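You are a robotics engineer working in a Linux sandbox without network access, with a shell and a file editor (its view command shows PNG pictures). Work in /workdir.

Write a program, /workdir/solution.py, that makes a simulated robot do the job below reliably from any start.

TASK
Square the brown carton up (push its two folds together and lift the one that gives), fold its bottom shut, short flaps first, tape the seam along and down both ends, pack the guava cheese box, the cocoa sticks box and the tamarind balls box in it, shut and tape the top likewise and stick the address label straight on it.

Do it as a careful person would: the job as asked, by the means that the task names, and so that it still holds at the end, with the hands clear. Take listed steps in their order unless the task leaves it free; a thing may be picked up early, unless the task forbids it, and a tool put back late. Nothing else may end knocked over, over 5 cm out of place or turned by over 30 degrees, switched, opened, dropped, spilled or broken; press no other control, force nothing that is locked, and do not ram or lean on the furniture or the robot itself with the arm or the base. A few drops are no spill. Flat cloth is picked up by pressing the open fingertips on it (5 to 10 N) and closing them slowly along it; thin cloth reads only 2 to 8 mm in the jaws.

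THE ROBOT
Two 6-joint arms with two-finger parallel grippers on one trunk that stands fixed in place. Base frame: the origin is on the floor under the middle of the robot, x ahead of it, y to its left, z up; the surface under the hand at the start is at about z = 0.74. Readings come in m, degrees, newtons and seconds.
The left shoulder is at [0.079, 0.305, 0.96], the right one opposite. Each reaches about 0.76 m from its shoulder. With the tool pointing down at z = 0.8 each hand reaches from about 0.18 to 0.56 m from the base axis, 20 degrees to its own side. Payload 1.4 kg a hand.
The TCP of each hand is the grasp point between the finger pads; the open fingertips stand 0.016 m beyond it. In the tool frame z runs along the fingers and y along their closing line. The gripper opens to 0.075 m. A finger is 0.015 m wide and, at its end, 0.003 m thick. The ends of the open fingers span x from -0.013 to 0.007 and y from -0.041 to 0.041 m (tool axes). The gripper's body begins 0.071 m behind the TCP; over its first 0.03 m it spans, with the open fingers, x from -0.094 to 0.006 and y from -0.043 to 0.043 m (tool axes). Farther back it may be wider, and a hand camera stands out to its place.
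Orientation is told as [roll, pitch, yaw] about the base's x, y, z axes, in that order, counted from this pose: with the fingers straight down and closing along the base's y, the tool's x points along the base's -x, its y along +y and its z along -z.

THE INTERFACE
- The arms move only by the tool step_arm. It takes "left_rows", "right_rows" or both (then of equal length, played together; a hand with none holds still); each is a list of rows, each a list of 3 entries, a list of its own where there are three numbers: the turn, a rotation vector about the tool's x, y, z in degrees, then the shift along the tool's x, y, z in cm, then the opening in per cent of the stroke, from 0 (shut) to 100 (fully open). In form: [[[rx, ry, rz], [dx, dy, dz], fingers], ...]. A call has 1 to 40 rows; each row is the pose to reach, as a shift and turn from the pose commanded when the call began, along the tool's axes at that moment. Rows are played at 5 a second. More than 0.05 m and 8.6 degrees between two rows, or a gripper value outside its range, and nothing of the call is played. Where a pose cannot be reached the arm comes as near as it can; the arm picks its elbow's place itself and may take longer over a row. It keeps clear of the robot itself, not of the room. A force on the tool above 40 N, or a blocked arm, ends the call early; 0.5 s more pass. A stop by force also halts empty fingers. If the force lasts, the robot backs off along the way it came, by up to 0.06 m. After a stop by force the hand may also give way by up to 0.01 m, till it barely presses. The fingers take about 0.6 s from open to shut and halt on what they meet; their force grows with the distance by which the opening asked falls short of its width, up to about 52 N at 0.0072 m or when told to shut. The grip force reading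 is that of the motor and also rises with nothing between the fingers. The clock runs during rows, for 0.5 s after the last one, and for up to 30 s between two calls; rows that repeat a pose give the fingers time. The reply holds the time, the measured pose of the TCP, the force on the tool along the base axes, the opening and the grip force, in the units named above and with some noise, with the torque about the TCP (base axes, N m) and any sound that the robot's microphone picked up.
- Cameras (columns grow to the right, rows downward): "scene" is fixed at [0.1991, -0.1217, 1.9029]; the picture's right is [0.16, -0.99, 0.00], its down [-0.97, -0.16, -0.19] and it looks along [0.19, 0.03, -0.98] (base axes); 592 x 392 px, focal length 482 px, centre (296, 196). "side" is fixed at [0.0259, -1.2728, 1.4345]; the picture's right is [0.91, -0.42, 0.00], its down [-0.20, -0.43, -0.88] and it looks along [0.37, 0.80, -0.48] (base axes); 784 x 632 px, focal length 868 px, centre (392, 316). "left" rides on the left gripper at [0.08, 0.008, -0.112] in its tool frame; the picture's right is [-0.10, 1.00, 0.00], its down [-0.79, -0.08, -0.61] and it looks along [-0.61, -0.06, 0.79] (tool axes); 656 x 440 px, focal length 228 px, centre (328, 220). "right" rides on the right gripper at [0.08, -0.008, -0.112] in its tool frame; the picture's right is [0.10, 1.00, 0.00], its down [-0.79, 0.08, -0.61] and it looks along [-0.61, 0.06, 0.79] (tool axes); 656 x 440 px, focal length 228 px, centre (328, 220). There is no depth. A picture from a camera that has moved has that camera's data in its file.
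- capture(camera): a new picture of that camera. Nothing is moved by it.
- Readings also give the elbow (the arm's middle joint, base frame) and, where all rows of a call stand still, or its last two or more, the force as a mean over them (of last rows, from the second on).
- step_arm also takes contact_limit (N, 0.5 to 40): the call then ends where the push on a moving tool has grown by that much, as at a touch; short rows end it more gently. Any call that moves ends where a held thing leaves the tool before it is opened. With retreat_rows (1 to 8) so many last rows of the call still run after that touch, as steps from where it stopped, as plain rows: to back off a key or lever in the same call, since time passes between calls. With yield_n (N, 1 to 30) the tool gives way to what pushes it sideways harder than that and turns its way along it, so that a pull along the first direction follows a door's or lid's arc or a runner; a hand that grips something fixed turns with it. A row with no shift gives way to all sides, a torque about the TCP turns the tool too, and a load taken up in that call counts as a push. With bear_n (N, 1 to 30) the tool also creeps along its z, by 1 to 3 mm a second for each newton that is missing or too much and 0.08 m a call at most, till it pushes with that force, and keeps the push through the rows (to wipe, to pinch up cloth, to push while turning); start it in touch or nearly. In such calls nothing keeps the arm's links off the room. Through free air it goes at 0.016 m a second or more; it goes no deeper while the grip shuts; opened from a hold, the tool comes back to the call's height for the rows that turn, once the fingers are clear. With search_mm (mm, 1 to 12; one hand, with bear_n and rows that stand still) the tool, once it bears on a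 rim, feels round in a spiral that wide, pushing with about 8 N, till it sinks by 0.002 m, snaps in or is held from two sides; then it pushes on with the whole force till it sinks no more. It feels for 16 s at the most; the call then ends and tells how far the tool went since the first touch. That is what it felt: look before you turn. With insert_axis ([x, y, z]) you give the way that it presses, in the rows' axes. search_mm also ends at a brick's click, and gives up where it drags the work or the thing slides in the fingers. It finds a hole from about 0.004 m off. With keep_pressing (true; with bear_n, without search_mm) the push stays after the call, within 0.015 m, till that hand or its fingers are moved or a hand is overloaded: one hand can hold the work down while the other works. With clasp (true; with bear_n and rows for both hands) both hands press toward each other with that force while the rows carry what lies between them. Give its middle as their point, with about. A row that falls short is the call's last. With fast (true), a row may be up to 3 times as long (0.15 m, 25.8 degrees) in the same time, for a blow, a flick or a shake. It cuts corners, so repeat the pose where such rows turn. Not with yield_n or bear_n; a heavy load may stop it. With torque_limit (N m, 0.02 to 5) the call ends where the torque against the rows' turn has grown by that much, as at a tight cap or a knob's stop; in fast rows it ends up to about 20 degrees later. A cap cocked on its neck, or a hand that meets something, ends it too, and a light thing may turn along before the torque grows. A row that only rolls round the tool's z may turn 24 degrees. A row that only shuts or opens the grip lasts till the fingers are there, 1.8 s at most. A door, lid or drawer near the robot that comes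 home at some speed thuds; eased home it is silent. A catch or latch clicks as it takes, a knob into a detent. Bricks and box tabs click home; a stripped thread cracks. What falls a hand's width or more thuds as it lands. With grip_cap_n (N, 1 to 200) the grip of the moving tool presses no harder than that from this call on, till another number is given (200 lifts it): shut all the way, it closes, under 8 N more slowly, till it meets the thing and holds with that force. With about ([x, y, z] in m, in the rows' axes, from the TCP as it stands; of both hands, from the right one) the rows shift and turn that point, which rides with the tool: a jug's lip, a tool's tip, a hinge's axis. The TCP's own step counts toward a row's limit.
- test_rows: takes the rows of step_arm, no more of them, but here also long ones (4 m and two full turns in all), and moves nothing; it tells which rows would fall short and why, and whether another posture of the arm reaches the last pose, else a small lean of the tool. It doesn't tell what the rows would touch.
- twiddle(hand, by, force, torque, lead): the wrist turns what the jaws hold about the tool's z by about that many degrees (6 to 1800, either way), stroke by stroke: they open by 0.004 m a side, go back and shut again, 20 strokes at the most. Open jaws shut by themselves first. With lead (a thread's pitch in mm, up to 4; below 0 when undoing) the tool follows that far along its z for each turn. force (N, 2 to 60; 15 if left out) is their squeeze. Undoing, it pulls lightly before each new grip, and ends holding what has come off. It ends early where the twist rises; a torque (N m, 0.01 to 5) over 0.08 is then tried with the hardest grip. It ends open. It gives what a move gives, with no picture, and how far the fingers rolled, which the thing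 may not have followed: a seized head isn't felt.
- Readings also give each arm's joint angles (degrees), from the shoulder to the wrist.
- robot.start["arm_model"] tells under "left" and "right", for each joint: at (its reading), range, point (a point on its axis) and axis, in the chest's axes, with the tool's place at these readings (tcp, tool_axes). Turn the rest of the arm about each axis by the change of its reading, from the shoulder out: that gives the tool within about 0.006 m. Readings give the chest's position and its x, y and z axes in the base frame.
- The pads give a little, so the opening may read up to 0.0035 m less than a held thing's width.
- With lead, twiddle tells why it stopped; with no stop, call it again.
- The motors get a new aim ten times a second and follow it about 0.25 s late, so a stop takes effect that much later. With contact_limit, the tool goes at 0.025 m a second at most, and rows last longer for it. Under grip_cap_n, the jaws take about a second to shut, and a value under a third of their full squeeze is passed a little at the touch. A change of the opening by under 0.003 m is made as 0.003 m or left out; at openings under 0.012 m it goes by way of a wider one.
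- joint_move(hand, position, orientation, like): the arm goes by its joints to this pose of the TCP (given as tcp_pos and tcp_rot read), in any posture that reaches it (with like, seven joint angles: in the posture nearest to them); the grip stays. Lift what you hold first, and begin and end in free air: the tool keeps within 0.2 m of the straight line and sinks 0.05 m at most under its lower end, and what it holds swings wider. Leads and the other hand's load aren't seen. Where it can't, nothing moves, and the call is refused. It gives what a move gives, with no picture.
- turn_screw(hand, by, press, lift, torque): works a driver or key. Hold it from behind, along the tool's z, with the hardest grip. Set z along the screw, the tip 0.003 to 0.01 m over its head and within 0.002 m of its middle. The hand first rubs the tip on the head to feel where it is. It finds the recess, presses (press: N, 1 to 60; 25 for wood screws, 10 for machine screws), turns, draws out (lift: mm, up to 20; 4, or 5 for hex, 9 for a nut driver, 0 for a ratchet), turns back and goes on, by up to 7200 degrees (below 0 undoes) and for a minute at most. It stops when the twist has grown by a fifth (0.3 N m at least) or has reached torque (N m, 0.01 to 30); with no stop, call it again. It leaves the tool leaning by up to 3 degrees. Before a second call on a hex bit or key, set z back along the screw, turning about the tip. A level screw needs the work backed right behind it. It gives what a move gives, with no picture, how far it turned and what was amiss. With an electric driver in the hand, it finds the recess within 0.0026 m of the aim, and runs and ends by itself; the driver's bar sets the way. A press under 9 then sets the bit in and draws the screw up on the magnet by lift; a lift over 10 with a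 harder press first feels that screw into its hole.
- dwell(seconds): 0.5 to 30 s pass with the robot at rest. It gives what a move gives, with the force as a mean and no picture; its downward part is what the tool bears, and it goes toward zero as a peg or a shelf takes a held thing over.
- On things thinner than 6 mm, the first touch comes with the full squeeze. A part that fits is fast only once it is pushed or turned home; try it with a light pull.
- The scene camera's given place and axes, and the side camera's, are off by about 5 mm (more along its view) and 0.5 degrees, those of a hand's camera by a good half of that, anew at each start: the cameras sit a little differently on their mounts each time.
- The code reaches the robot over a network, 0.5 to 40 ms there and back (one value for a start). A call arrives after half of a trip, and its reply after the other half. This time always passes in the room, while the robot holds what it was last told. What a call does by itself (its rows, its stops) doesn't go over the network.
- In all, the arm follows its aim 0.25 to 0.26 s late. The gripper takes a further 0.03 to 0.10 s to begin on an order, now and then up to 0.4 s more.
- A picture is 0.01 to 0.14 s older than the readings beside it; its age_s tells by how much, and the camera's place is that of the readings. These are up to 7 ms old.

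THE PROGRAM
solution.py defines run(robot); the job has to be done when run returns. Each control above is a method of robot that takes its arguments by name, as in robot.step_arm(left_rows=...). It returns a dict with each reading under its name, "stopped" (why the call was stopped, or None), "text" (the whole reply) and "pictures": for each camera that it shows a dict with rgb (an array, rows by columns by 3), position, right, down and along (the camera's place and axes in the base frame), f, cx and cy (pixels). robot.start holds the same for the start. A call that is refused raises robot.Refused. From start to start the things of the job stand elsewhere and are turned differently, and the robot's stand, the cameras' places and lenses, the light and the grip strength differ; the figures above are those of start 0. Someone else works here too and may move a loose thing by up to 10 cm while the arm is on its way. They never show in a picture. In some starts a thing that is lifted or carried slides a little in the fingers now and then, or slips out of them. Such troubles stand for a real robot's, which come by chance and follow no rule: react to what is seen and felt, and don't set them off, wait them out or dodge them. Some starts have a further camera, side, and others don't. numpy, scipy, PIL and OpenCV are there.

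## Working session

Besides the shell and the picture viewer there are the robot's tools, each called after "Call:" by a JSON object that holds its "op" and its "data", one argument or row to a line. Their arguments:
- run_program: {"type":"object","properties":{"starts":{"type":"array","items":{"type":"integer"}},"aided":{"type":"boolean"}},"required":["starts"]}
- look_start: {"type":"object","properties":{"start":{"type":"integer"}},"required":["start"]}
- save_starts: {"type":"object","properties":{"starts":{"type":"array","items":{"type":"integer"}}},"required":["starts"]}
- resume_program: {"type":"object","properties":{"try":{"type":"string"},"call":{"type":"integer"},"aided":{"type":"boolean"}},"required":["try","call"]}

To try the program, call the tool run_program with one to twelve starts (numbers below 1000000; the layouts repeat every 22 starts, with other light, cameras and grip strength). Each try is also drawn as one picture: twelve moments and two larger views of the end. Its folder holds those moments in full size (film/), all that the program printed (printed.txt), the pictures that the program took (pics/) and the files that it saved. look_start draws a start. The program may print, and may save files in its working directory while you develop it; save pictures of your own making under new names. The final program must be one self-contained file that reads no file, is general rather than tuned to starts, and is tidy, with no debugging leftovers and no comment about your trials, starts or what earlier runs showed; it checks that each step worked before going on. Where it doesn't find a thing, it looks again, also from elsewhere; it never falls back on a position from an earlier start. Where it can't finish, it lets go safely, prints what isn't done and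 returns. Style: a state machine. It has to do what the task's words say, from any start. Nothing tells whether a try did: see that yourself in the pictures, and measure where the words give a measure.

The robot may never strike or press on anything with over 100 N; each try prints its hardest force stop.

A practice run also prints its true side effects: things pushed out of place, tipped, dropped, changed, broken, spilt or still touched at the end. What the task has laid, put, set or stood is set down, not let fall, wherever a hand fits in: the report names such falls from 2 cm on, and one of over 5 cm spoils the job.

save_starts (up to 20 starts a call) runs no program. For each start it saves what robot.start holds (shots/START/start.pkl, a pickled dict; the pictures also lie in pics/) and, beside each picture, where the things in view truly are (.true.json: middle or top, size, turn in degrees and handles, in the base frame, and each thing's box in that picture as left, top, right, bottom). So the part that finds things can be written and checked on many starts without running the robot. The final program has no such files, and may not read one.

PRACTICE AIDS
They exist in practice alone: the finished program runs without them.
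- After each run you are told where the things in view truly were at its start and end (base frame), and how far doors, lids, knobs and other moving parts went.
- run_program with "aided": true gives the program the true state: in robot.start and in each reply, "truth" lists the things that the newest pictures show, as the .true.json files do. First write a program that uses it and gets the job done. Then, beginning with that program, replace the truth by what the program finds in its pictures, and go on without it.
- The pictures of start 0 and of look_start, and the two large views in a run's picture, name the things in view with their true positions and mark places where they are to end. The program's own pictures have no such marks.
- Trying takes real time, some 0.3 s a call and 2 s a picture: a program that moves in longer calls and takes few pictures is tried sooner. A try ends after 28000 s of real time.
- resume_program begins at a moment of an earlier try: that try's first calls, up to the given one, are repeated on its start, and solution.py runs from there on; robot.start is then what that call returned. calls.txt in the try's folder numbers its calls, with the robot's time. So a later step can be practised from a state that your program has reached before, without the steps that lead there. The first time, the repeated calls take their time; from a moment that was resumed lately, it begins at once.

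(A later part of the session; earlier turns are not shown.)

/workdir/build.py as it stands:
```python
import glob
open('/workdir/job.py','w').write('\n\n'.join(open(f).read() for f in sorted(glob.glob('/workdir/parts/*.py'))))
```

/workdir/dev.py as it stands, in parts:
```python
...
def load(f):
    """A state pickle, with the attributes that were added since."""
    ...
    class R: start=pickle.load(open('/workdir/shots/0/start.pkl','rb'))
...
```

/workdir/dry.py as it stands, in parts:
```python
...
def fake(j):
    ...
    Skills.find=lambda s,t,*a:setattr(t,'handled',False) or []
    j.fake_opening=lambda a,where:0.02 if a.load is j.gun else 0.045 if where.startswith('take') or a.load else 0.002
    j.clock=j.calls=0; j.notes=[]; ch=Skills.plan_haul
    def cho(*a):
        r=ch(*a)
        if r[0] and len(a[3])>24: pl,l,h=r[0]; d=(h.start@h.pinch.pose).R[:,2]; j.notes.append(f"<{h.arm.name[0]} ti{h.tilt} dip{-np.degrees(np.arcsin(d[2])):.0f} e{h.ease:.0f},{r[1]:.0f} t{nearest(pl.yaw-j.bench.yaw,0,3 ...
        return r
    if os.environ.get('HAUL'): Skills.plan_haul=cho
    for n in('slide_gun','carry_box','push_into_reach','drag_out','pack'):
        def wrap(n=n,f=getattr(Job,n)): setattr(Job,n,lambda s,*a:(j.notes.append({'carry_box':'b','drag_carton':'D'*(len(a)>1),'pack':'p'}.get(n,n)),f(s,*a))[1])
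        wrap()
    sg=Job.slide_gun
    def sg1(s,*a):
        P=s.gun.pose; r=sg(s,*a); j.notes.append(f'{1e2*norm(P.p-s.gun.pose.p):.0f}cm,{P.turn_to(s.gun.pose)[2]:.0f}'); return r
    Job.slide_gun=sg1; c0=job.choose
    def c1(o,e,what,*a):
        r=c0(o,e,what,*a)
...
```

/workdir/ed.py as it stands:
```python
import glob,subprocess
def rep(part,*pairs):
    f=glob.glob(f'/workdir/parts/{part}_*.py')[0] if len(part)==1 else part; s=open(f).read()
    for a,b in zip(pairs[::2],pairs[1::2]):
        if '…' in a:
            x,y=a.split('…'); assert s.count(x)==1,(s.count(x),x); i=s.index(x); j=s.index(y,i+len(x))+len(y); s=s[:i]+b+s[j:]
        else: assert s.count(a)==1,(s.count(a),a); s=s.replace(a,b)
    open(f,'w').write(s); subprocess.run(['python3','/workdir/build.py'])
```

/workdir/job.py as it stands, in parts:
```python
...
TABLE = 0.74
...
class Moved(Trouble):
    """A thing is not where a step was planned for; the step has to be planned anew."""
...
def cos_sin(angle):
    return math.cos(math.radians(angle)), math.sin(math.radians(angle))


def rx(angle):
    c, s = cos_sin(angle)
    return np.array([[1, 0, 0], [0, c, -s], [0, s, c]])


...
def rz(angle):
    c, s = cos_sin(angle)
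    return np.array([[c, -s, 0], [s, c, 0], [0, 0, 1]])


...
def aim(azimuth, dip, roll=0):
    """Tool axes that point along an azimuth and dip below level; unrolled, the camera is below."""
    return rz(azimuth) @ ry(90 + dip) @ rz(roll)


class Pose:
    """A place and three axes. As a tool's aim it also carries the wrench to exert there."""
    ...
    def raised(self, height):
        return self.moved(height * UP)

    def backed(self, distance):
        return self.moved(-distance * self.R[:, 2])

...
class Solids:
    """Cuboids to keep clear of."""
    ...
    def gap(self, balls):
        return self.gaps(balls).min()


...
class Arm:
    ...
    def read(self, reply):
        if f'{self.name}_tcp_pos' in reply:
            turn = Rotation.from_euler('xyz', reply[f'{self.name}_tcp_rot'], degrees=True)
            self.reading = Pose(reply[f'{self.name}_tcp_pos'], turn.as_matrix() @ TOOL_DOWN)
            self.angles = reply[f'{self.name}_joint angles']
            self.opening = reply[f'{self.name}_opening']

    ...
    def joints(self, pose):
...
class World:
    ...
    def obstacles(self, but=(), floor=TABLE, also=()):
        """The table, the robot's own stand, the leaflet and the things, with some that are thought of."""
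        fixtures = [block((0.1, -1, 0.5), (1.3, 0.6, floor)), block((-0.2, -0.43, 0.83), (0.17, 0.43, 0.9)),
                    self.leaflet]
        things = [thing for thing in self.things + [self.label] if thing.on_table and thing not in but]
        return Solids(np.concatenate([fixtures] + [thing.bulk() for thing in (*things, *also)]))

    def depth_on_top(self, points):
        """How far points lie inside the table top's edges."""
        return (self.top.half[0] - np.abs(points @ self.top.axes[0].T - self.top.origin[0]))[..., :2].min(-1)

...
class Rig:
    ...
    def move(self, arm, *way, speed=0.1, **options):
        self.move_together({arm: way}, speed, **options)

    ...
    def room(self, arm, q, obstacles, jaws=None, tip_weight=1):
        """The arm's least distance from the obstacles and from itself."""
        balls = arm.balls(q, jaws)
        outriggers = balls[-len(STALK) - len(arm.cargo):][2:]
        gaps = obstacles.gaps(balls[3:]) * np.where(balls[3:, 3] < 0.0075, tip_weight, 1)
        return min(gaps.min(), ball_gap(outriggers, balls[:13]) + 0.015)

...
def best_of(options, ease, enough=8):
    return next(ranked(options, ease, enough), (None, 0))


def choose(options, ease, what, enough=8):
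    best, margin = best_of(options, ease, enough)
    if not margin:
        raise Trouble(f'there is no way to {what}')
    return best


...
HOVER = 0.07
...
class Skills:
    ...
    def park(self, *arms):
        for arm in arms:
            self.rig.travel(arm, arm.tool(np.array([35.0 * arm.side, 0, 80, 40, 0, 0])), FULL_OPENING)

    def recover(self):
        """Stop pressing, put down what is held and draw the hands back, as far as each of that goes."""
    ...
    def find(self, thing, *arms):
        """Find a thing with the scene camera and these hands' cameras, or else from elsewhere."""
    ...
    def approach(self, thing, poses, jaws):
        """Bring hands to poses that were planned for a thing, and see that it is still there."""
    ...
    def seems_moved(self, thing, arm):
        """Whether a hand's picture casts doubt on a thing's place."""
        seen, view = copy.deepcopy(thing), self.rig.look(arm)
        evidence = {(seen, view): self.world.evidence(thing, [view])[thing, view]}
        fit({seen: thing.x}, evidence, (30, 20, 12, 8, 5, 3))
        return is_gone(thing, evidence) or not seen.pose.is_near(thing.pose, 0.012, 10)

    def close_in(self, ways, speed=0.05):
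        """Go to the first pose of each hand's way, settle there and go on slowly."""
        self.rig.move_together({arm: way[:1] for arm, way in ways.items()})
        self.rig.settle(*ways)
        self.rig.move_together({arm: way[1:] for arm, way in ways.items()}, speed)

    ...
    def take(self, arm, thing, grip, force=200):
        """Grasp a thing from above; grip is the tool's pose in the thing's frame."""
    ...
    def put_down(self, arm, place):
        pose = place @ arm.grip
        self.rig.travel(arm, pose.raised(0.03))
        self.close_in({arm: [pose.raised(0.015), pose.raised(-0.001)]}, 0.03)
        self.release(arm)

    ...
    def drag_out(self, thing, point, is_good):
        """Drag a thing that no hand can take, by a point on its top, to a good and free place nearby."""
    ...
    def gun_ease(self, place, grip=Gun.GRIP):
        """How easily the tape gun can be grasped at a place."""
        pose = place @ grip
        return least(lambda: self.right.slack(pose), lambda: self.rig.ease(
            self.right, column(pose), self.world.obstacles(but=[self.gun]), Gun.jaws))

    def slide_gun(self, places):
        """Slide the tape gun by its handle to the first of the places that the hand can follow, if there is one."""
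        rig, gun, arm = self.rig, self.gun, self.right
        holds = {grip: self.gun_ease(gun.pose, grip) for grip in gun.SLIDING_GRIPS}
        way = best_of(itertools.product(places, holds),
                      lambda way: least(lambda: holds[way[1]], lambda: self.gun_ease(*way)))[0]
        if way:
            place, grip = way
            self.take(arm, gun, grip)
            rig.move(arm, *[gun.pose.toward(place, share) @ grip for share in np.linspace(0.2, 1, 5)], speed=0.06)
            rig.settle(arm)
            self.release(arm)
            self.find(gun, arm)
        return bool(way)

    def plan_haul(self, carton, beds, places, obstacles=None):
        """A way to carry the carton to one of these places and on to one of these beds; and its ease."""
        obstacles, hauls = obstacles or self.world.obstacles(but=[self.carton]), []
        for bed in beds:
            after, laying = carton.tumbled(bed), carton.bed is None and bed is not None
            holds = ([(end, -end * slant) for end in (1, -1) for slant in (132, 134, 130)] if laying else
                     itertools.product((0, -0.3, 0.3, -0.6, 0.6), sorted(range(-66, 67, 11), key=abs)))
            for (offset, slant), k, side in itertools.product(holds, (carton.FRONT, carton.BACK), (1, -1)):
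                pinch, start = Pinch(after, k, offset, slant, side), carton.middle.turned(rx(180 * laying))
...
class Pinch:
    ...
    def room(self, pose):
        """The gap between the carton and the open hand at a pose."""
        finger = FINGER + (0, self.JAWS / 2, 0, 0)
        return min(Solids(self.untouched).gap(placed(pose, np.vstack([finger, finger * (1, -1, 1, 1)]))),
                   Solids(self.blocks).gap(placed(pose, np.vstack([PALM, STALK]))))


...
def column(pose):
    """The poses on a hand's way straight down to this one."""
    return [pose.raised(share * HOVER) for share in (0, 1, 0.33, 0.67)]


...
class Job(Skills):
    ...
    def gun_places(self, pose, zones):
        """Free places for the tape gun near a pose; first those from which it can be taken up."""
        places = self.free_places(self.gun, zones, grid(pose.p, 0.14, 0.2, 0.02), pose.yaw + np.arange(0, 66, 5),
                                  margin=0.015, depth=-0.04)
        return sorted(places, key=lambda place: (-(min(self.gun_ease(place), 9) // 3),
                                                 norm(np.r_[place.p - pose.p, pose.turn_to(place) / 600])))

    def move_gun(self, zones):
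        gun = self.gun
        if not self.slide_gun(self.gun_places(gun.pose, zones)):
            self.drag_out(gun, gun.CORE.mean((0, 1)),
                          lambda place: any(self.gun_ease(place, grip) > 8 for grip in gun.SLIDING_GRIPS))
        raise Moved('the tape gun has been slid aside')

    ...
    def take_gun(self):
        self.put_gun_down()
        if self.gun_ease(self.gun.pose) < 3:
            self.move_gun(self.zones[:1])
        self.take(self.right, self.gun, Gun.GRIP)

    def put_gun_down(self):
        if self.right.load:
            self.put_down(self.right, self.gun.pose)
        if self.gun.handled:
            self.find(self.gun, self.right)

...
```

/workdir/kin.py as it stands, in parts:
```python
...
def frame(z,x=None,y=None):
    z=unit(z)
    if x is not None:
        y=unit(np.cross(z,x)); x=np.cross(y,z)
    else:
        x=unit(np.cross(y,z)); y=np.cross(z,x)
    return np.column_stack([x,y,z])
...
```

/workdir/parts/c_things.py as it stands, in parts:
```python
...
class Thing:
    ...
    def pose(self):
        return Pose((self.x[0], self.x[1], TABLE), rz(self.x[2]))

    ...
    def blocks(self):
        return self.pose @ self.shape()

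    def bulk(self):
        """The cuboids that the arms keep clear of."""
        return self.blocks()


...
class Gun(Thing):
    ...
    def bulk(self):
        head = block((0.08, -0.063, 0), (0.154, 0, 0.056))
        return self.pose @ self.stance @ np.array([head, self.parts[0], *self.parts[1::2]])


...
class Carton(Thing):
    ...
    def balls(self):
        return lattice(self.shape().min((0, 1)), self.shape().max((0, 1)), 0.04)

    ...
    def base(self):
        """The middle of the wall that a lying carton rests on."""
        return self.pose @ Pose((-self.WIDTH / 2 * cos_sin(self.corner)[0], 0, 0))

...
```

View /workdir/tmp/a.png

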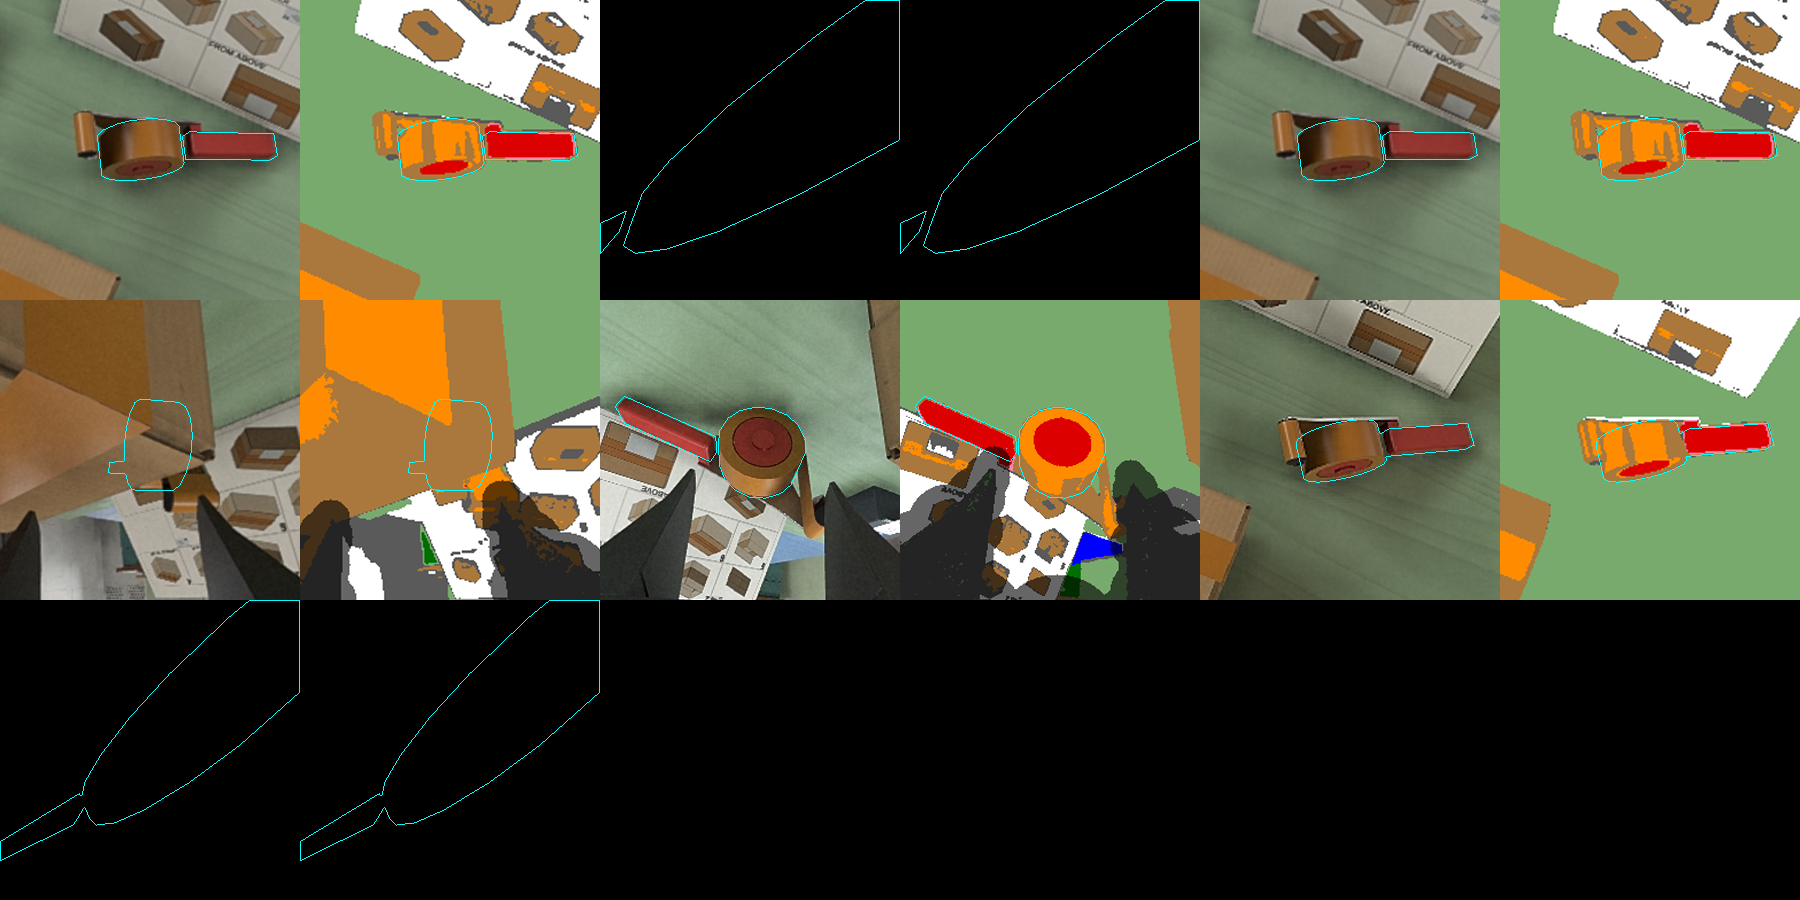

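```bash
cd /workdir && cat > _t.py <<'E'
from dev import *
for f,x in (('runs/156_start223/st/361.pkl',(0.711,-0.196,123.2,1)),('runs/155_start201/st/382.pkl',(0.666,-0.311,127.2,1))):
    j,*_=load(f); rig=j.rig; g=j.gun; g.x=np.array(x); O=j.world.obstacles([g]); print(f)
    for a in rig.arms[::-1]:
      for flip in (0,180):
        for tilt in (20,28,36,44):
            row=[]
            for lean in (-30,-15,0,15,30):
                hub=Pose((-0.045,-0.017,0.029))
                grip=g.ON_EDGE@hub@Pose(R=rx(tilt))@Pose((0,0,-0.003),aim(180,90+lean,flip))
                P=g.pose@grip; way=[P.backed(d) for d in (0,0.035,0.07)]
                row.append('%4.0f/%3.0f/%3.0f'%(min(map(a.slack,way)),1e3*min(rig.room(a,a.joints(p),O,0.05) for p in way),1e3*Solids(g.blocks()).gap(a.balls(a.joints(P),0.05)[16:])))
            P=g.pose@g.ON_EDGE@hub@Pose(R=rx(tilt))@Pose((0,0,-0.003),aim(180,90,flip))
            print(' ',a.name,flip,tilt,*row,a.joints(P).round(),P.R[:,2].round(2))
E
python3 _t.py
```

```text
runs/156_start223/st/361.pkl
  right 0 20   18/ 13/  7   13/  1/  7    2/-12/  7   -4/-16/ -2   -4/-15/  4 [-7. 94. 30. -7. 44. 93.] [ 0.72  0.62 -0.32]
  right 0 28   15/ 13/  6   10/ 12/  6   -4/ -2/  3   -4/-10/  1   -4/-14/ 18 [-7. 98. 14. 16. 44. 85.] [ 0.65  0.62 -0.44]
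  right 0 36   11/ 13/  5    2/ 14/  4   -4/  8/ -5   -4/ -4/ -3   -4/-12/ 39 [-7. 95. 14. 30. 43. 78.] [ 0.56  0.62 -0.55]
  right 0 44    3/ 14/  3   -4/ 15/ -5   -4/ 16/ -2   -4/  1/ 15   -4/ -9/ 59 [-6. 92. 14. 43. 41. 71.] [ 0.47  0.6  -0.65]
  right 180 20   19/-29/-19   20/ -4/ -7   18/ 15/ -3   14/ 13/  3    2/ -4/  7 [ -0.  72.  70. -28.  38. -83.] [ 0.72  0.62 -0.32]
  right 180 28   16/-12/-16   17/  9/ -7   15/ 14/ -2    9/ 16/  5   -4/  5/  2 [ -0.  72.  62. -10.  39. -90.] [ 0.65  0.62 -0.44]
  right 180 36   13/  6/-16   14/ 14/ -7   10/ 15/ -1   -4/ 16/  4  -18/ 12/ -4 [ -0.  74.  50.  10.  38. -96.] [ 0.56  0.62 -0.55]
  right 180 44    8/ 14/-17    8/ 14/ -6   -3/ 15/  1   -4/ 16/ -9  -23/ 16/  7 [  -0.   87.   18.   40.   37. -102.] [ 0.47  0.6  -0.65]
  left 0 20   -4/-37/ 54   -4/-41/ 78   -4/-32/118  -35/-49/196  -58/-55/244 [-49.  94.  14.  71.  71.  23.] [ 0.72  0.62 -0.32]
  left 0 28   -4/-42/ 64   -4/-36/ 85   -4/-38/128  -29/-38/192  -50/-53/241 [-49.  93.  14.  79.  64.  18.] [ 0.65  0.62 -0.44]
  left 0 36   -4/-32/ 72   -4/-37/ 93   -4/-38/136  -25/-41/193  -45/-50/239 [-48.  92.  14.  83.  56.  15.] [ 0.56  0.62 -0.55]
  left 0 44   -4/-33/ 74   -4/-34/100   -4/-36/143  -24/-40/196  -41/-42/239 [-47.  91.  14.  86.  49.  14.] [ 0.47  0.6  -0.65]
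  left 180 20   -4/-40/ -9  -14/-39/ 36  -50/-40/108  -40/-36/132  -60/-55/154 [ -48.   92.   14.   71.   71. -154.] [ 0.72  0.62 -0.32]
  left 180 28   -6/-38/  2  -23/-35/ 54  -51/-39/110  -49/-40/128  -53/-42/154 [ -48.   91.   14.   79.   64. -160.] [ 0.65  0.62 -0.44]
  left 180 36  -14/-35/ 15  -30/-33/ 71  -51/-30/111  -55/-36/127  -48/-41/155 [ -47.   90.   14.   84.   56. -163.] [ 0.56  0.62 -0.55]
  left 180 44  -20/-33/ 29  -34/-35/ 86  -51/-36/110  -60/-34/127  -45/-37/157 [ -46.   88.   14.   87.   49. -165.] [ 0.47  0.6  -0.65]
runs/155_start201/st/382.pkl
  right 0 20   21/ 13/  7   15/  1/  7    2/-12/  7   -5/-15/ -9  -34/ -9/ 33 [-19.  93.  29.   5.  58.  79.] [ 0.67  0.67 -0.32]
  right 0 28   19/ 13/  6   11/ 12/  6   -5/ -1/  1   -5/ -9/-10  -25/ -8/ 40 [-19.  96.  14.  31.  56.  68.] [ 0.6   0.67 -0.44]
  right 0 36   16/ 13/  5    5/ 14/  4   -5/  8/ -4   -5/ -4/ -2  -23/ -6/ 44 [-18.  93.  14.  45.  52.  59.] [ 0.52  0.66 -0.55]
  right 0 44   11/ 14/  3   -5/ 14/ -2   -5/ 16/-13   -5/  1/ 10  -23/ -4/ 47 [-17.  91.  14.  57.  47.  52.] [ 0.42  0.63 -0.65]
  right 180 20   26/ 13/-19   25/ 14/ -7   19/ 15/ -3   -4/ 13/  3  -52/  4/ -8 [-14.  67.  77. -22.  54. -96.] [ 0.67  0.67 -0.32]
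  right 180 28   24/ 13/-16   19/ 13/ -7    7/ 14/ -2  -18/ 16/  5  -63/ 10/ -5 [ -14.   67.   69.   -0.   52. -106.] [ 0.6   0.67 -0.44]
  right 180 36   20/ 13/-16   12/ 14/ -7   -1/ 15/ -1  -25/ 16/ -3  -62/ 15/  2 [ -13.   70.   57.   21.   49. -114.] [ 0.52  0.66 -0.55]
  right 180 44   14/ 14/-17    6/ 14/ -6   -7/ 15/  1  -27/ 16/ -7  -56/ 18/ 11 [ -13.   77.   37.   43.   45. -121.] [ 0.42  0.63 -0.65]
  left 0 20   -4/-42/ 99   -4/-41/141  -20/-36/214  -46/-52/270  -61/-54/287 [-55.  94.  14.  99.  69.  -6.] [ 0.67  0.67 -0.32]
  left 0 28   -4/-39/108   -4/-39/152  -17/-40/215  -39/-41/265  -54/-55/282 [-55.  93.  14.  97.  61.  -4.] [ 0.6   0.67 -0.44]
  left 0 36   -4/-36/116   -4/-34/160  -15/-39/217  -34/-37/262  -49/-49/277 [-54.  92.  14.  97.  54.  -2.] [ 0.52  0.66 -0.55]
  left 0 44   -4/-34/123   -4/-35/167  -14/-36/220  -31/-38/261  -45/-42/273 [-53.  91.  14.  97.  46.  -0.] [ 0.42  0.63 -0.65]
  left 180 20  -13/-38/ 64  -40/-39/105  -56/-36/137  -49/-39/177  -63/-50/208 [-55.  93.  14. 101.  69. 173.] [ 0.67  0.67 -0.32]
  left 180 28  -23/-36/ 78  -45/-35/108  -59/-38/134  -42/-39/173  -57/-42/209 [-55.  91.  14.  99.  61. 176.] [ 0.6   0.67 -0.44]
  left 180 36  -30/-35/ 91  -48/-36/110  -61/-36/133  -42/-36/170  -52/-40/209 [-54.  90.  14.  99.  54. 178.] [ 0.52  0.66 -0.55]
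  left 180 44  -35/-31/103  -50/-32/110  -62/-37/132  -47/-36/168  -49/-36/209 [-53.  89.  14.  99.  46. 180.] [ 0.42  0.63 -0.65]
```

```bash
cd /workdir && python3 - <<'E'
from ed import rep
rep('c',
'''    @property
    def stance(self):
        return self.ON_EDGE if self.x[3] else Pose()

    def guises(self):
        return [np.r_[self.x[:3], on_edge] for on_edge in ((0, 1) if self.handled or self.x[3] else (0,))]
''','''    @property
    def on_edge(self):
        return self.x[3] > 0

    @property
    def stance(self):
        return self.ON_EDGE if self.on_edge else Pose()

    @property
    def home_pose(self):
        return Pose((*self.home[:2], TABLE), rz(self.home[2]))

    def guises(self):
        return [np.r_[self.x[:3], on_edge] for on_edge in ((0, 1) if self.handled or self.on_edge else (0,))]
''')
rep('g',
'''    def take(self, arm, thing, grip, force=200):…            self.rig.move(arm, pose.raised(HOVER))
''','''    def take(self, arm, thing, grip, force=200, away=Pose.raised):
        """Grasp a thing, as a rule from above; grip is the tool's pose in the thing's frame."""
        for wary in (True, False):
            self.approach(thing, {arm: away(thing.pose @ grip, HOVER)}, thing.jaws)
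            pose = thing.pose @ grip
            self.rig.move(arm, away(pose, 0.04))
            if not (wary and self.seems_moved(thing, arm)):
                self.close_in({arm: [away(pose, 0.04), pose]})
                if not (wary and self.seems_moved(thing, arm)):
                    break
            self.rig.move(arm, away(pose, HOVER))
''',
"(90, 105, 120, 70, 55), (0, 90, -90),\n","(90, 105, 120, 70, 55, 40),\n",
"                                                range(-120, 121, 30), rig.arms), ease, f'move the {thing.name}')","                                                (0, 90, -90), range(-120, 121, 30), rig.arms),\n                              ease, f'move the {thing.name}')")
rep('h',
'''        if self.gun.handled:
            self.find(self.gun, self.right)

''','''        if self.gun.handled:
            self.find(self.gun, self.right)
        if self.gun.on_edge:
            self.lay_gun_flat()

    def lay_gun_flat(self):
        """Take the gun that stands on its edge from the side of its core: the closing jaws roll it into their grip."""
        rig, gun, arm = self.rig, self.gun, self.right
        obstacles, places = self.world.obstacles([gun]), self.gun_places(gun.home_pose, self.zones[:1])

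        def grip(lean, tilt=0):
            return Pose(gun.GRIP.p - (0.005, 0, 0), rx(tilt) @ aim(180, 90 - lean))

        def ease(hold):
            pose = gun.pose @ gun.ON_EDGE @ grip(*hold)
            return rig.ease(arm, [pose.backed(HOVER), *column(pose)], obstacles, gun.jaws)

        lean, tilt = choose(itertools.product((15, 30, 0, 42, -15), (28, 20, 36)), ease, 'take the fallen tape gun')
        place = choose(places, lambda place: self.gun_ease(place, grip(lean)), 'lay the tape gun down')
        self.take(arm, gun, gun.ON_EDGE @ grip(lean, tilt), away=Pose.backed)
        arm.grip, gun.x = grip(lean), np.r_[place.p[:2], place.yaw, 0]
        rig.move(arm, arm.goal.raised(HOVER))
        raise Moved('the tape gun has been picked up again')

''',
'''        gun, right = self.gun, self.right
        self.put_gun_down()
        home = Pose((*gun.home[:2], TABLE), rz(gun.home[2]))
''','''        gun, right = self.gun, self.right
        self.put_gun_down()
        home = gun.home_pose
''',
'''    def move_gun(self, zones):
        gun = self.gun
''','''    def move_gun(self, zones):
        gun = self.gun
        self.put_gun_down()
''')
E
cat > _t.py <<'E'
from dev import *
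import dry,sys
rng=np.random.default_rng(int(sys.argv[1]))
for k in range(14):
    j,*_=load('runs/156_start223/st/361.pkl'); worst=dry.fake(j); g=j.gun; j.park(*j.rig.arms)
    edge=k%2
    while True:
        b=rng.uniform(-45,30); r=rng.uniform(0.42,0.68); p=j.right.base[:2]+r*np.array(cos_sin(b))
        g.x=np.r_[p,b+rng.uniform(80,140),edge]
        if j.world.obstacles([g],TABLE-0.1).gap(np.c_[g.bulk().reshape(-1,3),np.zeros(g.bulk().size//3)])>0.005 and j.world.depth_on_top(g.pose.p)>0.03: break
    x0=g.x.copy(); t=time.time(); out='ok'
    try:
        for _ in range(6):
            try: j.take_gun(); break
            except Moved as e:
                j.notes.append(str(e).split()[-2])
                if j.right.load: j.recover()
        else: out='endless'
    except Trouble as e: out=str(e)
    print(x0.round(2),'r%.2f'%r,out,j.notes,g.x.round(2),'cpu %.0f'%(time.time()-t),worst)
    import importlib; importlib.reload(job)
    break
E
for s in $(seq 1 12); do python3 - $s <<'E' &
import sys,re
s=open('/workdir/_t.py').read().replace('for k in range(14):','for k in [int(sys.argv[1])]:'); exec(s)
E
[ $((s%2)) = 0 ] && wait; done; wait
```

```text
[ 0.72 -0.38 82.04  1.  ] r0.67 ok ['up'] [ 0.51 -0.48 49.08  0.  ] cpu 2 {}
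[  0.51  -0.51 103.47   0.  ] r0.50 endless ['slide_gun', '0cm,0', 'drag_out', 'the', 'slide_gun', '0cm,0', 'drag_out', 'the', 'slide_gun', '0cm,0', 'drag_out', 'the', 'slide_gun', '0cm,0', 'drag_out', 'the', 'slide_gun', '0cm,0', 'drag_out', 'the', 'slide_gun', '0cm,0', 'drag_out', 'the'] [  0.69  -0.58 103.47   0.  ] cpu 3 {('drag:1529', 'r ball32 tape '): np.float64(-5.0), ('drag:1530', 'r ball32 tape '): np.float64(-5.0), ('drag:1529', 'r ball43 tape '): np.float64(-9.1), ('drag:1530', 'r ball43 tape '): np.float64(-9.1), ('drag:1531', 'r ball43 tape '): np.float64(-9.1)}
[ 0.44 -0.6  89.5   1.  ] r0.48 ok ['up'] [ 0.51 -0.48 49.08  0.  ] cpu 2 {}
[ 0.51 -0.66 63.65  0.  ] r0.58 endless ['slide_gun', '0cm,0', 'drag_out', 'the', 'slide_gun', '0cm,0', 'drag_out', 'the', 'slide_gun', '0cm,0', 'drag_out', 'the', 'slide_gun', '0cm,0', 'drag_out', 'the', 'slide_gun', '0cm,0', 'drag_out', 'the', 'slide_gun', '0cm,0', 'drag_out', 'the'] [ 0.6  -0.66 63.65  0.  ] cpu 4 {('drag:1529', 'r ball43 tape '): np.float64(-6.1), ('drag:1530', 'r ball43 tape '): np.float64(-6.1), ('drag:1531', 'r ball43 tape '): np.float64(-6.1)}
[  0.67  -0.13 126.29   1.  ] r0.63 ok ['up'] [ 0.51 -0.48 49.08  0.  ] cpu 2 {}
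[ 0.57 -0.34 97.51  0.  ] r0.51 endless ['slide_gun', '0cm,0', 'drag_out', 'the', 'slide_gun', '0cm,0', 'drag_out', 'the', 'slide_gun', '0cm,0', 'drag_out', 'the', 'slide_gun', '0cm,0', 'drag_out', 'the', 'slide_gun', '0cm,0', 'drag_out', 'the', 'slide_gun', '0cm,0', 'drag_out', 'the'] [ 0.71 -0.54 97.51  0.  ] cpu 2 {('drag:1529', 'r ball43 tape '): np.float64(-9.1), ('drag:1530', 'r ball43 tape '): np.float64(-9.1), ('drag:1531', 'r ball43 tape '): np.float64(-9.1)}
[  0.5   -0.53 104.3    1.  ] r0.50 ok ['up'] [ 0.51 -0.48 49.08  0.  ] cpu 2 {}
[ 0.69 -0.54 78.65  0.  ] r0.68 endless ['slide_gun', '0cm,0', 'drag_out', 'the', 'slide_gun', '0cm,0', 'drag_out', 'the', 'slide_gun', '0cm,0', 'drag_out', 'the', 'slide_gun', '0cm,0', 'drag_out', 'the', 'slide_gun', '0cm,0', 'drag_out', 'the', 'slide_gun', '0cm,0', 'drag_out', 'the'] [ 0.68 -0.56 78.65  0.  ] cpu 3 {('drag:1529', 'r ball43 tape '): np.float64(-9.1), ('drag:1530', 'r ball43 tape '): np.float64(-9.1), ('drag:1531', 'r ball43 tape '): np.float64(-9.1)}
[  0.65  -0.16 148.24   1.  ] r0.61 ok ['up'] [ 0.51 -0.48 49.08  0.  ] cpu 2 {}
[ 0.52 -0.61 54.35  0.  ] r0.55 endless ['slide_gun', '0cm,0', 'drag_out', 'the', 'slide_gun', '0cm,0', 'drag_out', 'the', 'slide_gun', '0cm,0', 'drag_out', 'the', 'slide_gun', '0cm,0', 'drag_out', 'the', 'slide_gun', '0cm,0', 'drag_out', 'the', 'slide_gun', '0cm,0', 'drag_out', 'the'] [ 0.61 -0.63 54.35  0.  ] cpu 4 {('drag:1529', 'r ball43 tape '): np.float64(-6.1), ('drag:1530', 'r ball43 tape '): np.float64(-6.1), ('drag:1531', 'r ball43 tape '): np.float64(-6.1)}
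[ 0.51 -0.62 80.73  1.  ] r0.55 ok ['up'] [ 0.51 -0.48 49.08  0.  ] cpu 2 {}
[ 0.66 -0.59 65.17  0.  ] r0.67 endless ['slide_gun', '0cm,0', 'drag_out', 'the', 'slide_gun', '0cm,0', 'drag_out', 'the', 'slide_gun', '0cm,0', 'drag_out', 'the', 'slide_gun', '0cm,0', 'drag_out', 'the', 'slide_gun', '0cm,0', 'drag_out', 'the', 'slide_gun', '0cm,0', 'drag_out', 'the'] [ 0.67 -0.57 65.17  0.  ] cpu 3 {('drag:1529', 'r ball43 tape '): np.float64(-9.1), ('drag:1530', 'r ball43 tape '): np.float64(-9.1), ('drag:1531', 'r ball43 tape '): np.float64(-9.1)}
```

```bash
cd /workdir && python3 - <<'E'
from ed import rep
rep('g',"spots, thing.x[2:], depth","spots, thing.x[2:3], depth")
E
grep -n "x\[2:\]\|gun\.x\|\.home" job.py; cat > _r.sh <<'X'
for s in $(seq $1 $2 $3); do echo $s; done | OMP_NUM_THREADS=1 xargs -P2 -I{} python3 -c "
import sys; sys.argv=['','{}']
exec(open('/workdir/_t.py').read().replace('for k in range(14):','for k in [int(sys.argv[1])]:'))" | sed 's/np.float64//g' | tr -d "'" | cut -c1-260
X
bash _r.sh 2 2 40
```

```text
366:        self.home = None
451:        return Pose((*self.home[:2], TABLE), rz(self.home[2]))
954:        if thing.home is not None and not thing.handled:
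955:            thing.home += best - before
1849:        self.gun.home = self.gun.x.copy()
2408:        obstacles, places = self.world.obstacles([gun]), self.gun_places(gun.home_pose, self.zones[:1])
2420:        arm.grip, gun.x = grip(lean), np.r_[place.p[:2], place.yaw, 0]
2428:        home = gun.home_pose
[  0.51  -0.51 103.47   0.  ] r0.50 ok [slide_gun, 0cm,0, drag_out, the] [  0.45  -0.47 103.47   0.  ] cpu 1 {}
[ 0.51 -0.66 63.65  0.  ] r0.58 ok [slide_gun, 0cm,0, drag_out, the] [ 0.43 -0.58 63.65  0.  ] cpu 1 {(drag:1529, r ball32 tape ): (-5.0), (drag:1530, r ball32 tape ): (-5.0)}
[ 0.57 -0.34 97.51  0.  ] r0.51 ok [slide_gun, 0cm,0, drag_out, the] [ 0.49 -0.42 97.51  0.  ] cpu 0 {(drag:1529, r ball32 tape ): (-5.0), (drag:1530, r ball32 tape ): (-5.0)}
[ 0.69 -0.54 78.65  0.  ] r0.68 ok [slide_gun, 0cm,0, drag_out, the] [ 0.53 -0.38 78.65  0.  ] cpu 1 {(drag:1529, r ball32 tape ): (-9.1), (drag:1530, r ball32 tape ): (-9.1), (drag:1530, r ball33 tape ): (-5.0)}
[ 0.66 -0.59 65.17  0.  ] r0.67 ok [slide_gun, 0cm,0, drag_out, the] [ 0.5  -0.49 65.17  0.  ] cpu 1 {}
[ 0.52 -0.61 54.35  0.  ] r0.55 ok [slide_gun, 0cm,0, drag_out, the] [ 0.44 -0.59 54.35  0.  ] cpu 1 {}
[  0.61  -0.1  132.41   0.  ] r0.59 there is no way to move the tape gun [slide_gun, 0cm,0, drag_out] [  0.61  -0.1  132.41   0.  ] cpu 0 {}
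[ 0.59 -0.32 83.16  0.  ] r0.53 ok [slide_gun, 0cm,0, drag_out, the] [ 0.53 -0.34 83.16  0.  ] cpu 0 {}
[ 0.65 -0.46 81.8   0.  ] r0.61 ok [slide_gun, 0cm,0, drag_out, the] [ 0.53 -0.4  81.8   0.  ] cpu 1 {}
[ 0.51 -0.44 67.79  0.  ] r0.47 ok [] [ 0.51 -0.44 67.79  0.  ] cpu 0 {}
[ 0.55 -0.52 63.31  0.  ] r0.54 ok [slide_gun, 0cm,0, drag_out, the] [ 0.49 -0.5  63.31  0.  ] cpu 1 {(drag:1529, r ball32 tape ): (-5.0), (drag:1530, r ball32 tape ): (-5.0)}
[ 0.54 -0.37 75.93  0.  ] r0.48 ok [] [ 0.54 -0.37 75.93  0.  ] cpu 0 {}
[ 0.55 -0.48 94.25  0.  ] r0.53 ok [slide_gun, 0cm,0, drag_out, the] [ 0.47 -0.44 94.25  0.  ] cpu 1 {}
[ 0.38 -0.59 57.18  0.  ] r0.43 ok [] [ 0.38 -0.59 57.18  0.  ] cpu 0 {}
[ 0.54 -0.61 69.65  0.  ] r0.57 ok [slide_gun, 0cm,0, drag_out, the] [ 0.46 -0.55 69.65  0.  ] cpu 1 {}
[ 0.53 -0.54 58.22  0.  ] r0.53 ok [slide_gun, 0cm,0, drag_out, the] [ 0.49 -0.5  58.22  0.  ] cpu 1 {}
[  0.67  -0.07 132.31   0.  ] r0.65 there is no way to move the tape gun [slide_gun, 0cm,0, drag_out] [  0.67  -0.07 132.31   0.  ] cpu 0 {}
[  0.51  -0.57 102.18   0.  ] r0.52 ok [slide_gun, 0cm,0, drag_out, the] [  0.43  -0.51 102.18   0.  ] cpu 1 {}
[  0.54  -0.37 114.65   0.  ] r0.48 ok [slide_gun, 0cm,0, drag_out, the] [  0.46  -0.43 114.65   0.  ] cpu 1 {}
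[  0.65  -0.2  146.26   0.  ] r0.60 there is no way to move the tape gun [slide_gun, 0cm,0, drag_out] [  0.65  -0.2  146.26   0.  ] cpu 0 {}
```

```bash
cd /workdir && python3 - <<'E'
from ed import rep
rep('h',
'''        if self.gun.on_edge:
            self.lay_gun_flat()

    def lay_gun_flat(self):…        raise Moved('the tape gun has been picked up again')

''','''        if self.gun.on_edge:
            self.move_gun(self.zones[:1])

''',
'''    def move_gun(self, zones):…        raise Moved('the tape gun has been slid aside')
''','''    def move_gun(self, zones):
        """Bring the tape gun out of some zones and within reach, by the first means that will do."""
        gun = self.gun
        if not (self.slide_gun(self.gun_places(gun.pose, zones)) or self.fetch_gun(self.gun_places(gun.home_pose, zones))):
            self.drag_out(gun, gun.blocks()[1].mean(0),
                          lambda place: any(self.gun_ease(place, grip) > 8 for grip in gun.SLIDING_GRIPS))
        raise Moved('the tape gun has been moved')
''')
rep('h',"gun.blocks()[1].mean(0),\n                          lambda","gun.CORE.mean((0, 1)),\n                          lambda")
rep('g',
'''        holds = {grip: self.gun_ease(gun.pose, grip) for grip in gun.SLIDING_GRIPS}
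''','''        holds = {grip: self.gun_ease(gun.pose, grip) for grip in gun.SLIDING_GRIPS if not gun.on_edge}
''',
'''    def plan_haul(self''','''    def fetch_gun(self, places):
        """Carry the tape gun, as it has fallen, to one of these places: the canted jaws roll it into their grip."""
        rig, gun, arm = self.rig, self.gun, self.right
        obstacles = self.world.obstacles(but=[gun])

        def grip(lean, cant=0):
            return Pose((-0.045, -0.017, 0.026 if gun.on_edge else 0.033), rx(cant) @ aim(180, 90 - lean))

        def ease(hold):
            pose = gun.pose @ gun.stance @ grip(*hold)
            return rig.ease(arm, [pose.backed(HOVER), *column(pose)], obstacles, gun.jaws)

        cants = (28, 20, 36) if gun.on_edge else (-15, -22, -30)
        hold = best_of(itertools.product((15, 0, 30, -15, 42), cants), ease)[0]
        place = hold and best_of(places, lambda place: self.gun_ease(place, grip(hold[0])))[0]
        if place:
            self.take(arm, gun, gun.stance @ grip(*hold), away=Pose.backed)
            arm.grip, gun.x = grip(hold[0]), np.r_[place.p[:2], place.yaw, 0]
            rig.move(arm, arm.goal.raised(HOVER))
            self.put_down(arm, place)
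            self.find(gun, arm)
        return bool(place)

    def plan_haul(self''')
rep('./dry.py',"for n in('slide_gun',","for n in('fetch_gun','slide_gun',")
E
bash _r.sh 1 1 40
```

```text
[ 0.72 -0.38 82.04  1.  ] r0.67 ok [slide_gun, 0cm,0, fetch_gun, been] [ 0.51 -0.48 49.08  0.  ] cpu 2 {}
[  0.51  -0.51 103.47   0.  ] r0.50 ok [slide_gun, 0cm,0, fetch_gun, been] [ 0.49 -0.48 49.08  0.  ] cpu 2 {(fetch_gun:1602, r ball68 x0.5): (-3.9)}
[ 0.51 -0.66 63.65  0.  ] r0.58 ok [slide_gun, 0cm,0, fetch_gun, been] [ 0.49 -0.48 49.08  0.  ] cpu 2 {(fetch_gun:1602, r ball68 x0.5): (-15.7)}
[ 0.44 -0.6  89.5   1.  ] r0.48 ok [slide_gun, 0cm,0, fetch_gun, been] [ 0.51 -0.48 49.08  0.  ] cpu 2 {}
[  0.67  -0.13 126.29   1.  ] r0.63 ok [slide_gun, 0cm,0, fetch_gun, been] [ 0.51 -0.48 49.08  0.  ] cpu 2 {}
[ 0.57 -0.34 97.51  0.  ] r0.51 ok [slide_gun, 0cm,0, fetch_gun, been] [ 0.49 -0.48 49.08  0.  ] cpu 1 {(fetch_gun:1602, r ball68 x0.5): (-3.9)}
[ 0.69 -0.54 78.65  0.  ] r0.68 ok [slide_gun, 0cm,0, fetch_gun, drag_out, the] [ 0.53 -0.38 78.65  0.  ] cpu 2 {(drag:1529, r ball32 tape ): (-9.1), (drag:1530, r ball32 tape ): (-9.1), (drag:1530, r ball33 tape ): (-5.0)}
[  0.5   -0.53 104.3    1.  ] r0.50 ok [slide_gun, 0cm,0, fetch_gun, been] [ 0.51 -0.48 49.08  0.  ] cpu 2 {}
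[  0.65  -0.16 148.24   1.  ] r0.61 ok [slide_gun, 0cm,0, fetch_gun, been] [ 0.51 -0.48 49.08  0.  ] cpu 2 {}
[ 0.52 -0.61 54.35  0.  ] r0.55 ok [slide_gun, 0cm,0, fetch_gun, been] [ 0.49 -0.48 49.08  0.  ] cpu 2 {(fetch_gun:1602, r ball68 x0.5): (-9.6)}
[ 0.66 -0.59 65.17  0.  ] r0.67 ok [slide_gun, 0cm,0, fetch_gun, drag_out, the] [ 0.5  -0.49 65.17  0.  ] cpu 2 {}
[ 0.51 -0.62 80.73  1.  ] r0.55 ok [slide_gun, 0cm,0, fetch_gun, been] [ 0.51 -0.48 49.08  0.  ] cpu 2 {}
[  0.61  -0.1  132.41   0.  ] r0.59 there is no way to move the tape gun [slide_gun, 0cm,0, fetch_gun, drag_out] [  0.61  -0.1  132.41   0.  ] cpu 1 {}
[  0.66  -0.08 148.52   1.  ] r0.64 ok [slide_gun, 0cm,0, fetch_gun, been] [ 0.47 -0.48 59.08  0.  ] cpu 2 {(release:1484, r ball59 tape ): (-20.2), (release:1485, r ball59 tape ): (-20.2)}
[  0.69  -0.22 107.62   1.  ] r0.63 ok [slide_gun, 0cm,0, fetch_gun, been] [ 0.51 -0.48 49.08  0.  ] cpu 2 {}
[ 0.59 -0.32 83.16  0.  ] r0.53 ok [slide_gun, 0cm,0, fetch_gun, been] [ 0.49 -0.48 49.08  0.  ] cpu 1 {(fetch_gun:1602, r ball68 x0.6): (-3.9)}
[ 0.65 -0.46 81.8   0.  ] r0.61 ok [slide_gun, 0cm,0, fetch_gun, been] [ 0.47 -0.48 54.08  0.  ] cpu 1 {(fetch_gun:1602, r ball68 x0.6): (-15.7)}
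[ 0.51 -0.44 85.76  1.  ] r0.48 ok [slide_gun, 0cm,0, fetch_gun, been] [ 0.51 -0.48 49.08  0.  ] cpu 2 {}
[ 0.7  -0.45 82.96  1.  ] r0.66 ok [slide_gun, 0cm,0, fetch_gun, been] [ 0.51 -0.48 49.08  0.  ] cpu 2 {}
[ 0.55 -0.52 63.31  0.  ] r0.54 ok [slide_gun, 0cm,0, fetch_gun, been] [ 0.49 -0.48 49.08  0.  ] cpu 2 {(fetch_gun:1602, r ball68 x0.5): (-3.9)}
[ 0.51 -0.44 67.79  0.  ] r0.47 ok [] [ 0.51 -0.44 67.79  0.  ] cpu 0 {}
[  0.52  -0.66 100.53   1.  ] r0.58 ok [slide_gun, 0cm,0, fetch_gun, been] [ 0.49 -0.48 54.08  0.  ] cpu 2 {}
[ 0.64 -0.23 94.76  1.  ] r0.59 ok [slide_gun, 0cm,0, fetch_gun, been] [ 0.49 -0.48 44.08  0.  ] cpu 2 {}
[ 0.55 -0.48 94.25  0.  ] r0.53 ok [slide_gun, 0cm,0, fetch_gun, been] [ 0.49 -0.48 49.08  0.  ] cpu 2 {(fetch_gun:1602, r ball68 x0.5): (-3.9)}
[ 0.54 -0.37 75.93  0.  ] r0.48 ok [] [ 0.54 -0.37 75.93  0.  ] cpu 0 {}
[ 0.41 -0.53 60.05  1.  ] r0.42 ok [slide_gun, 0cm,0, fetch_gun, been] [ 0.51 -0.48 49.08  0.  ] cpu 3 {}
[ 0.38 -0.59 57.18  0.  ] r0.43 ok [] [ 0.38 -0.59 57.18  0.  ] cpu 0 {}
[ 0.56 -0.24 94.6   1.  ] r0.50 ok [slide_gun, 0cm,0, fetch_gun, drag_out, the, slide_gun, 0cm,0, fetch_gun, been] [ 0.51 -0.48 49.08  0.  ] cpu 4 {(drag:1529, r ball33 tape ): (-6.6), (drag:1529, r ball34 tape ): (-19.2), (drag:1530, r ball34 tape ): (-18.6),
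[ 0.47 -0.66 69.91  1.  ] r0.55 ok [slide_gun, 0cm,0, fetch_gun, been] [ 0.51 -0.48 49.08  0.  ] cpu 2 {}
[ 0.53 -0.54 58.22  0.  ] r0.53 ok [slide_gun, 0cm,0, fetch_gun, been] [ 0.49 -0.48 49.08  0.  ] cpu 2 {(fetch_gun:1602, r ball68 x0.5): (-3.9)}
[ 0.65 -0.4  72.82  1.  ] r0.60 ok [slide_gun, 0cm,0, fetch_gun, been] [ 0.49 -0.48 44.08  0.  ] cpu 2 {}
[ 0.54 -0.61 69.65  0.  ] r0.57 ok [slide_gun, 0cm,0, fetch_gun, been] [ 0.49 -0.48 49.08  0.  ] cpu 2 {(fetch_gun:1602, r ball68 x0.5): (-15.7)}
[  0.62  -0.42 122.76   1.  ] r0.57 ok [slide_gun, 0cm,0, fetch_gun, been] [ 0.51 -0.48 49.08  0.  ] cpu 2 {}
[  0.67  -0.07 132.31   0.  ] r0.65 there is no way to move the tape gun [slide_gun, 0cm,0, fetch_gun, drag_out] [  0.67  -0.07 132.31   0.  ] cpu 1 {}
[  0.57  -0.48 116.45   1.  ] r0.54 ok [slide_gun, 0cm,0, fetch_gun, been] [ 0.51 -0.48 49.08  0.  ] cpu 2 {}
[  0.51  -0.57 102.18   0.  ] r0.52 ok [slide_gun, 0cm,0, fetch_gun, been] [ 0.49 -0.48 49.08  0.  ] cpu 2 {(fetch_gun:1602, r ball68 x0.5): (-9.6)}
[  0.54  -0.37 114.65   0.  ] r0.48 ok [slide_gun, 0cm,0, fetch_gun, been] [ 0.49 -0.48 49.08  0.  ] cpu 2 {(fetch_gun:1602, r ball68 x0.5): (-3.9)}
[ 0.65 -0.22 91.95  1.  ] r0.59 ok [slide_gun, 0cm,0, fetch_gun, drag_out, the, slide_gun, 0cm,0, fetch_gun, been] [ 0.51 -0.48 49.08  0.  ] cpu 3 {(drag:1529, r ball43 tape ): (-12.0), (drag:1529, r ball44 tape ): (-14.8), (drag:1529, r ball38 tape ): (-16.0)
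[ 0.62 -0.37 80.78  1.  ] r0.56 ok [slide_gun, 0cm,0, fetch_gun, been] [ 0.51 -0.48 49.08  0.  ] cpu 2 {}
[  0.65  -0.2  146.26   0.  ] r0.60 ok [slide_gun, 0cm,0, fetch_gun, been] [ 0.47 -0.48 59.08  0.  ] cpu 2 {(fetch_gun:1602, r ball68 x0.6): (-3.9), (release:1484, r ball59 tape ): (-13.2), (release:1485, r ball59 tape ): (-13.2)}
```

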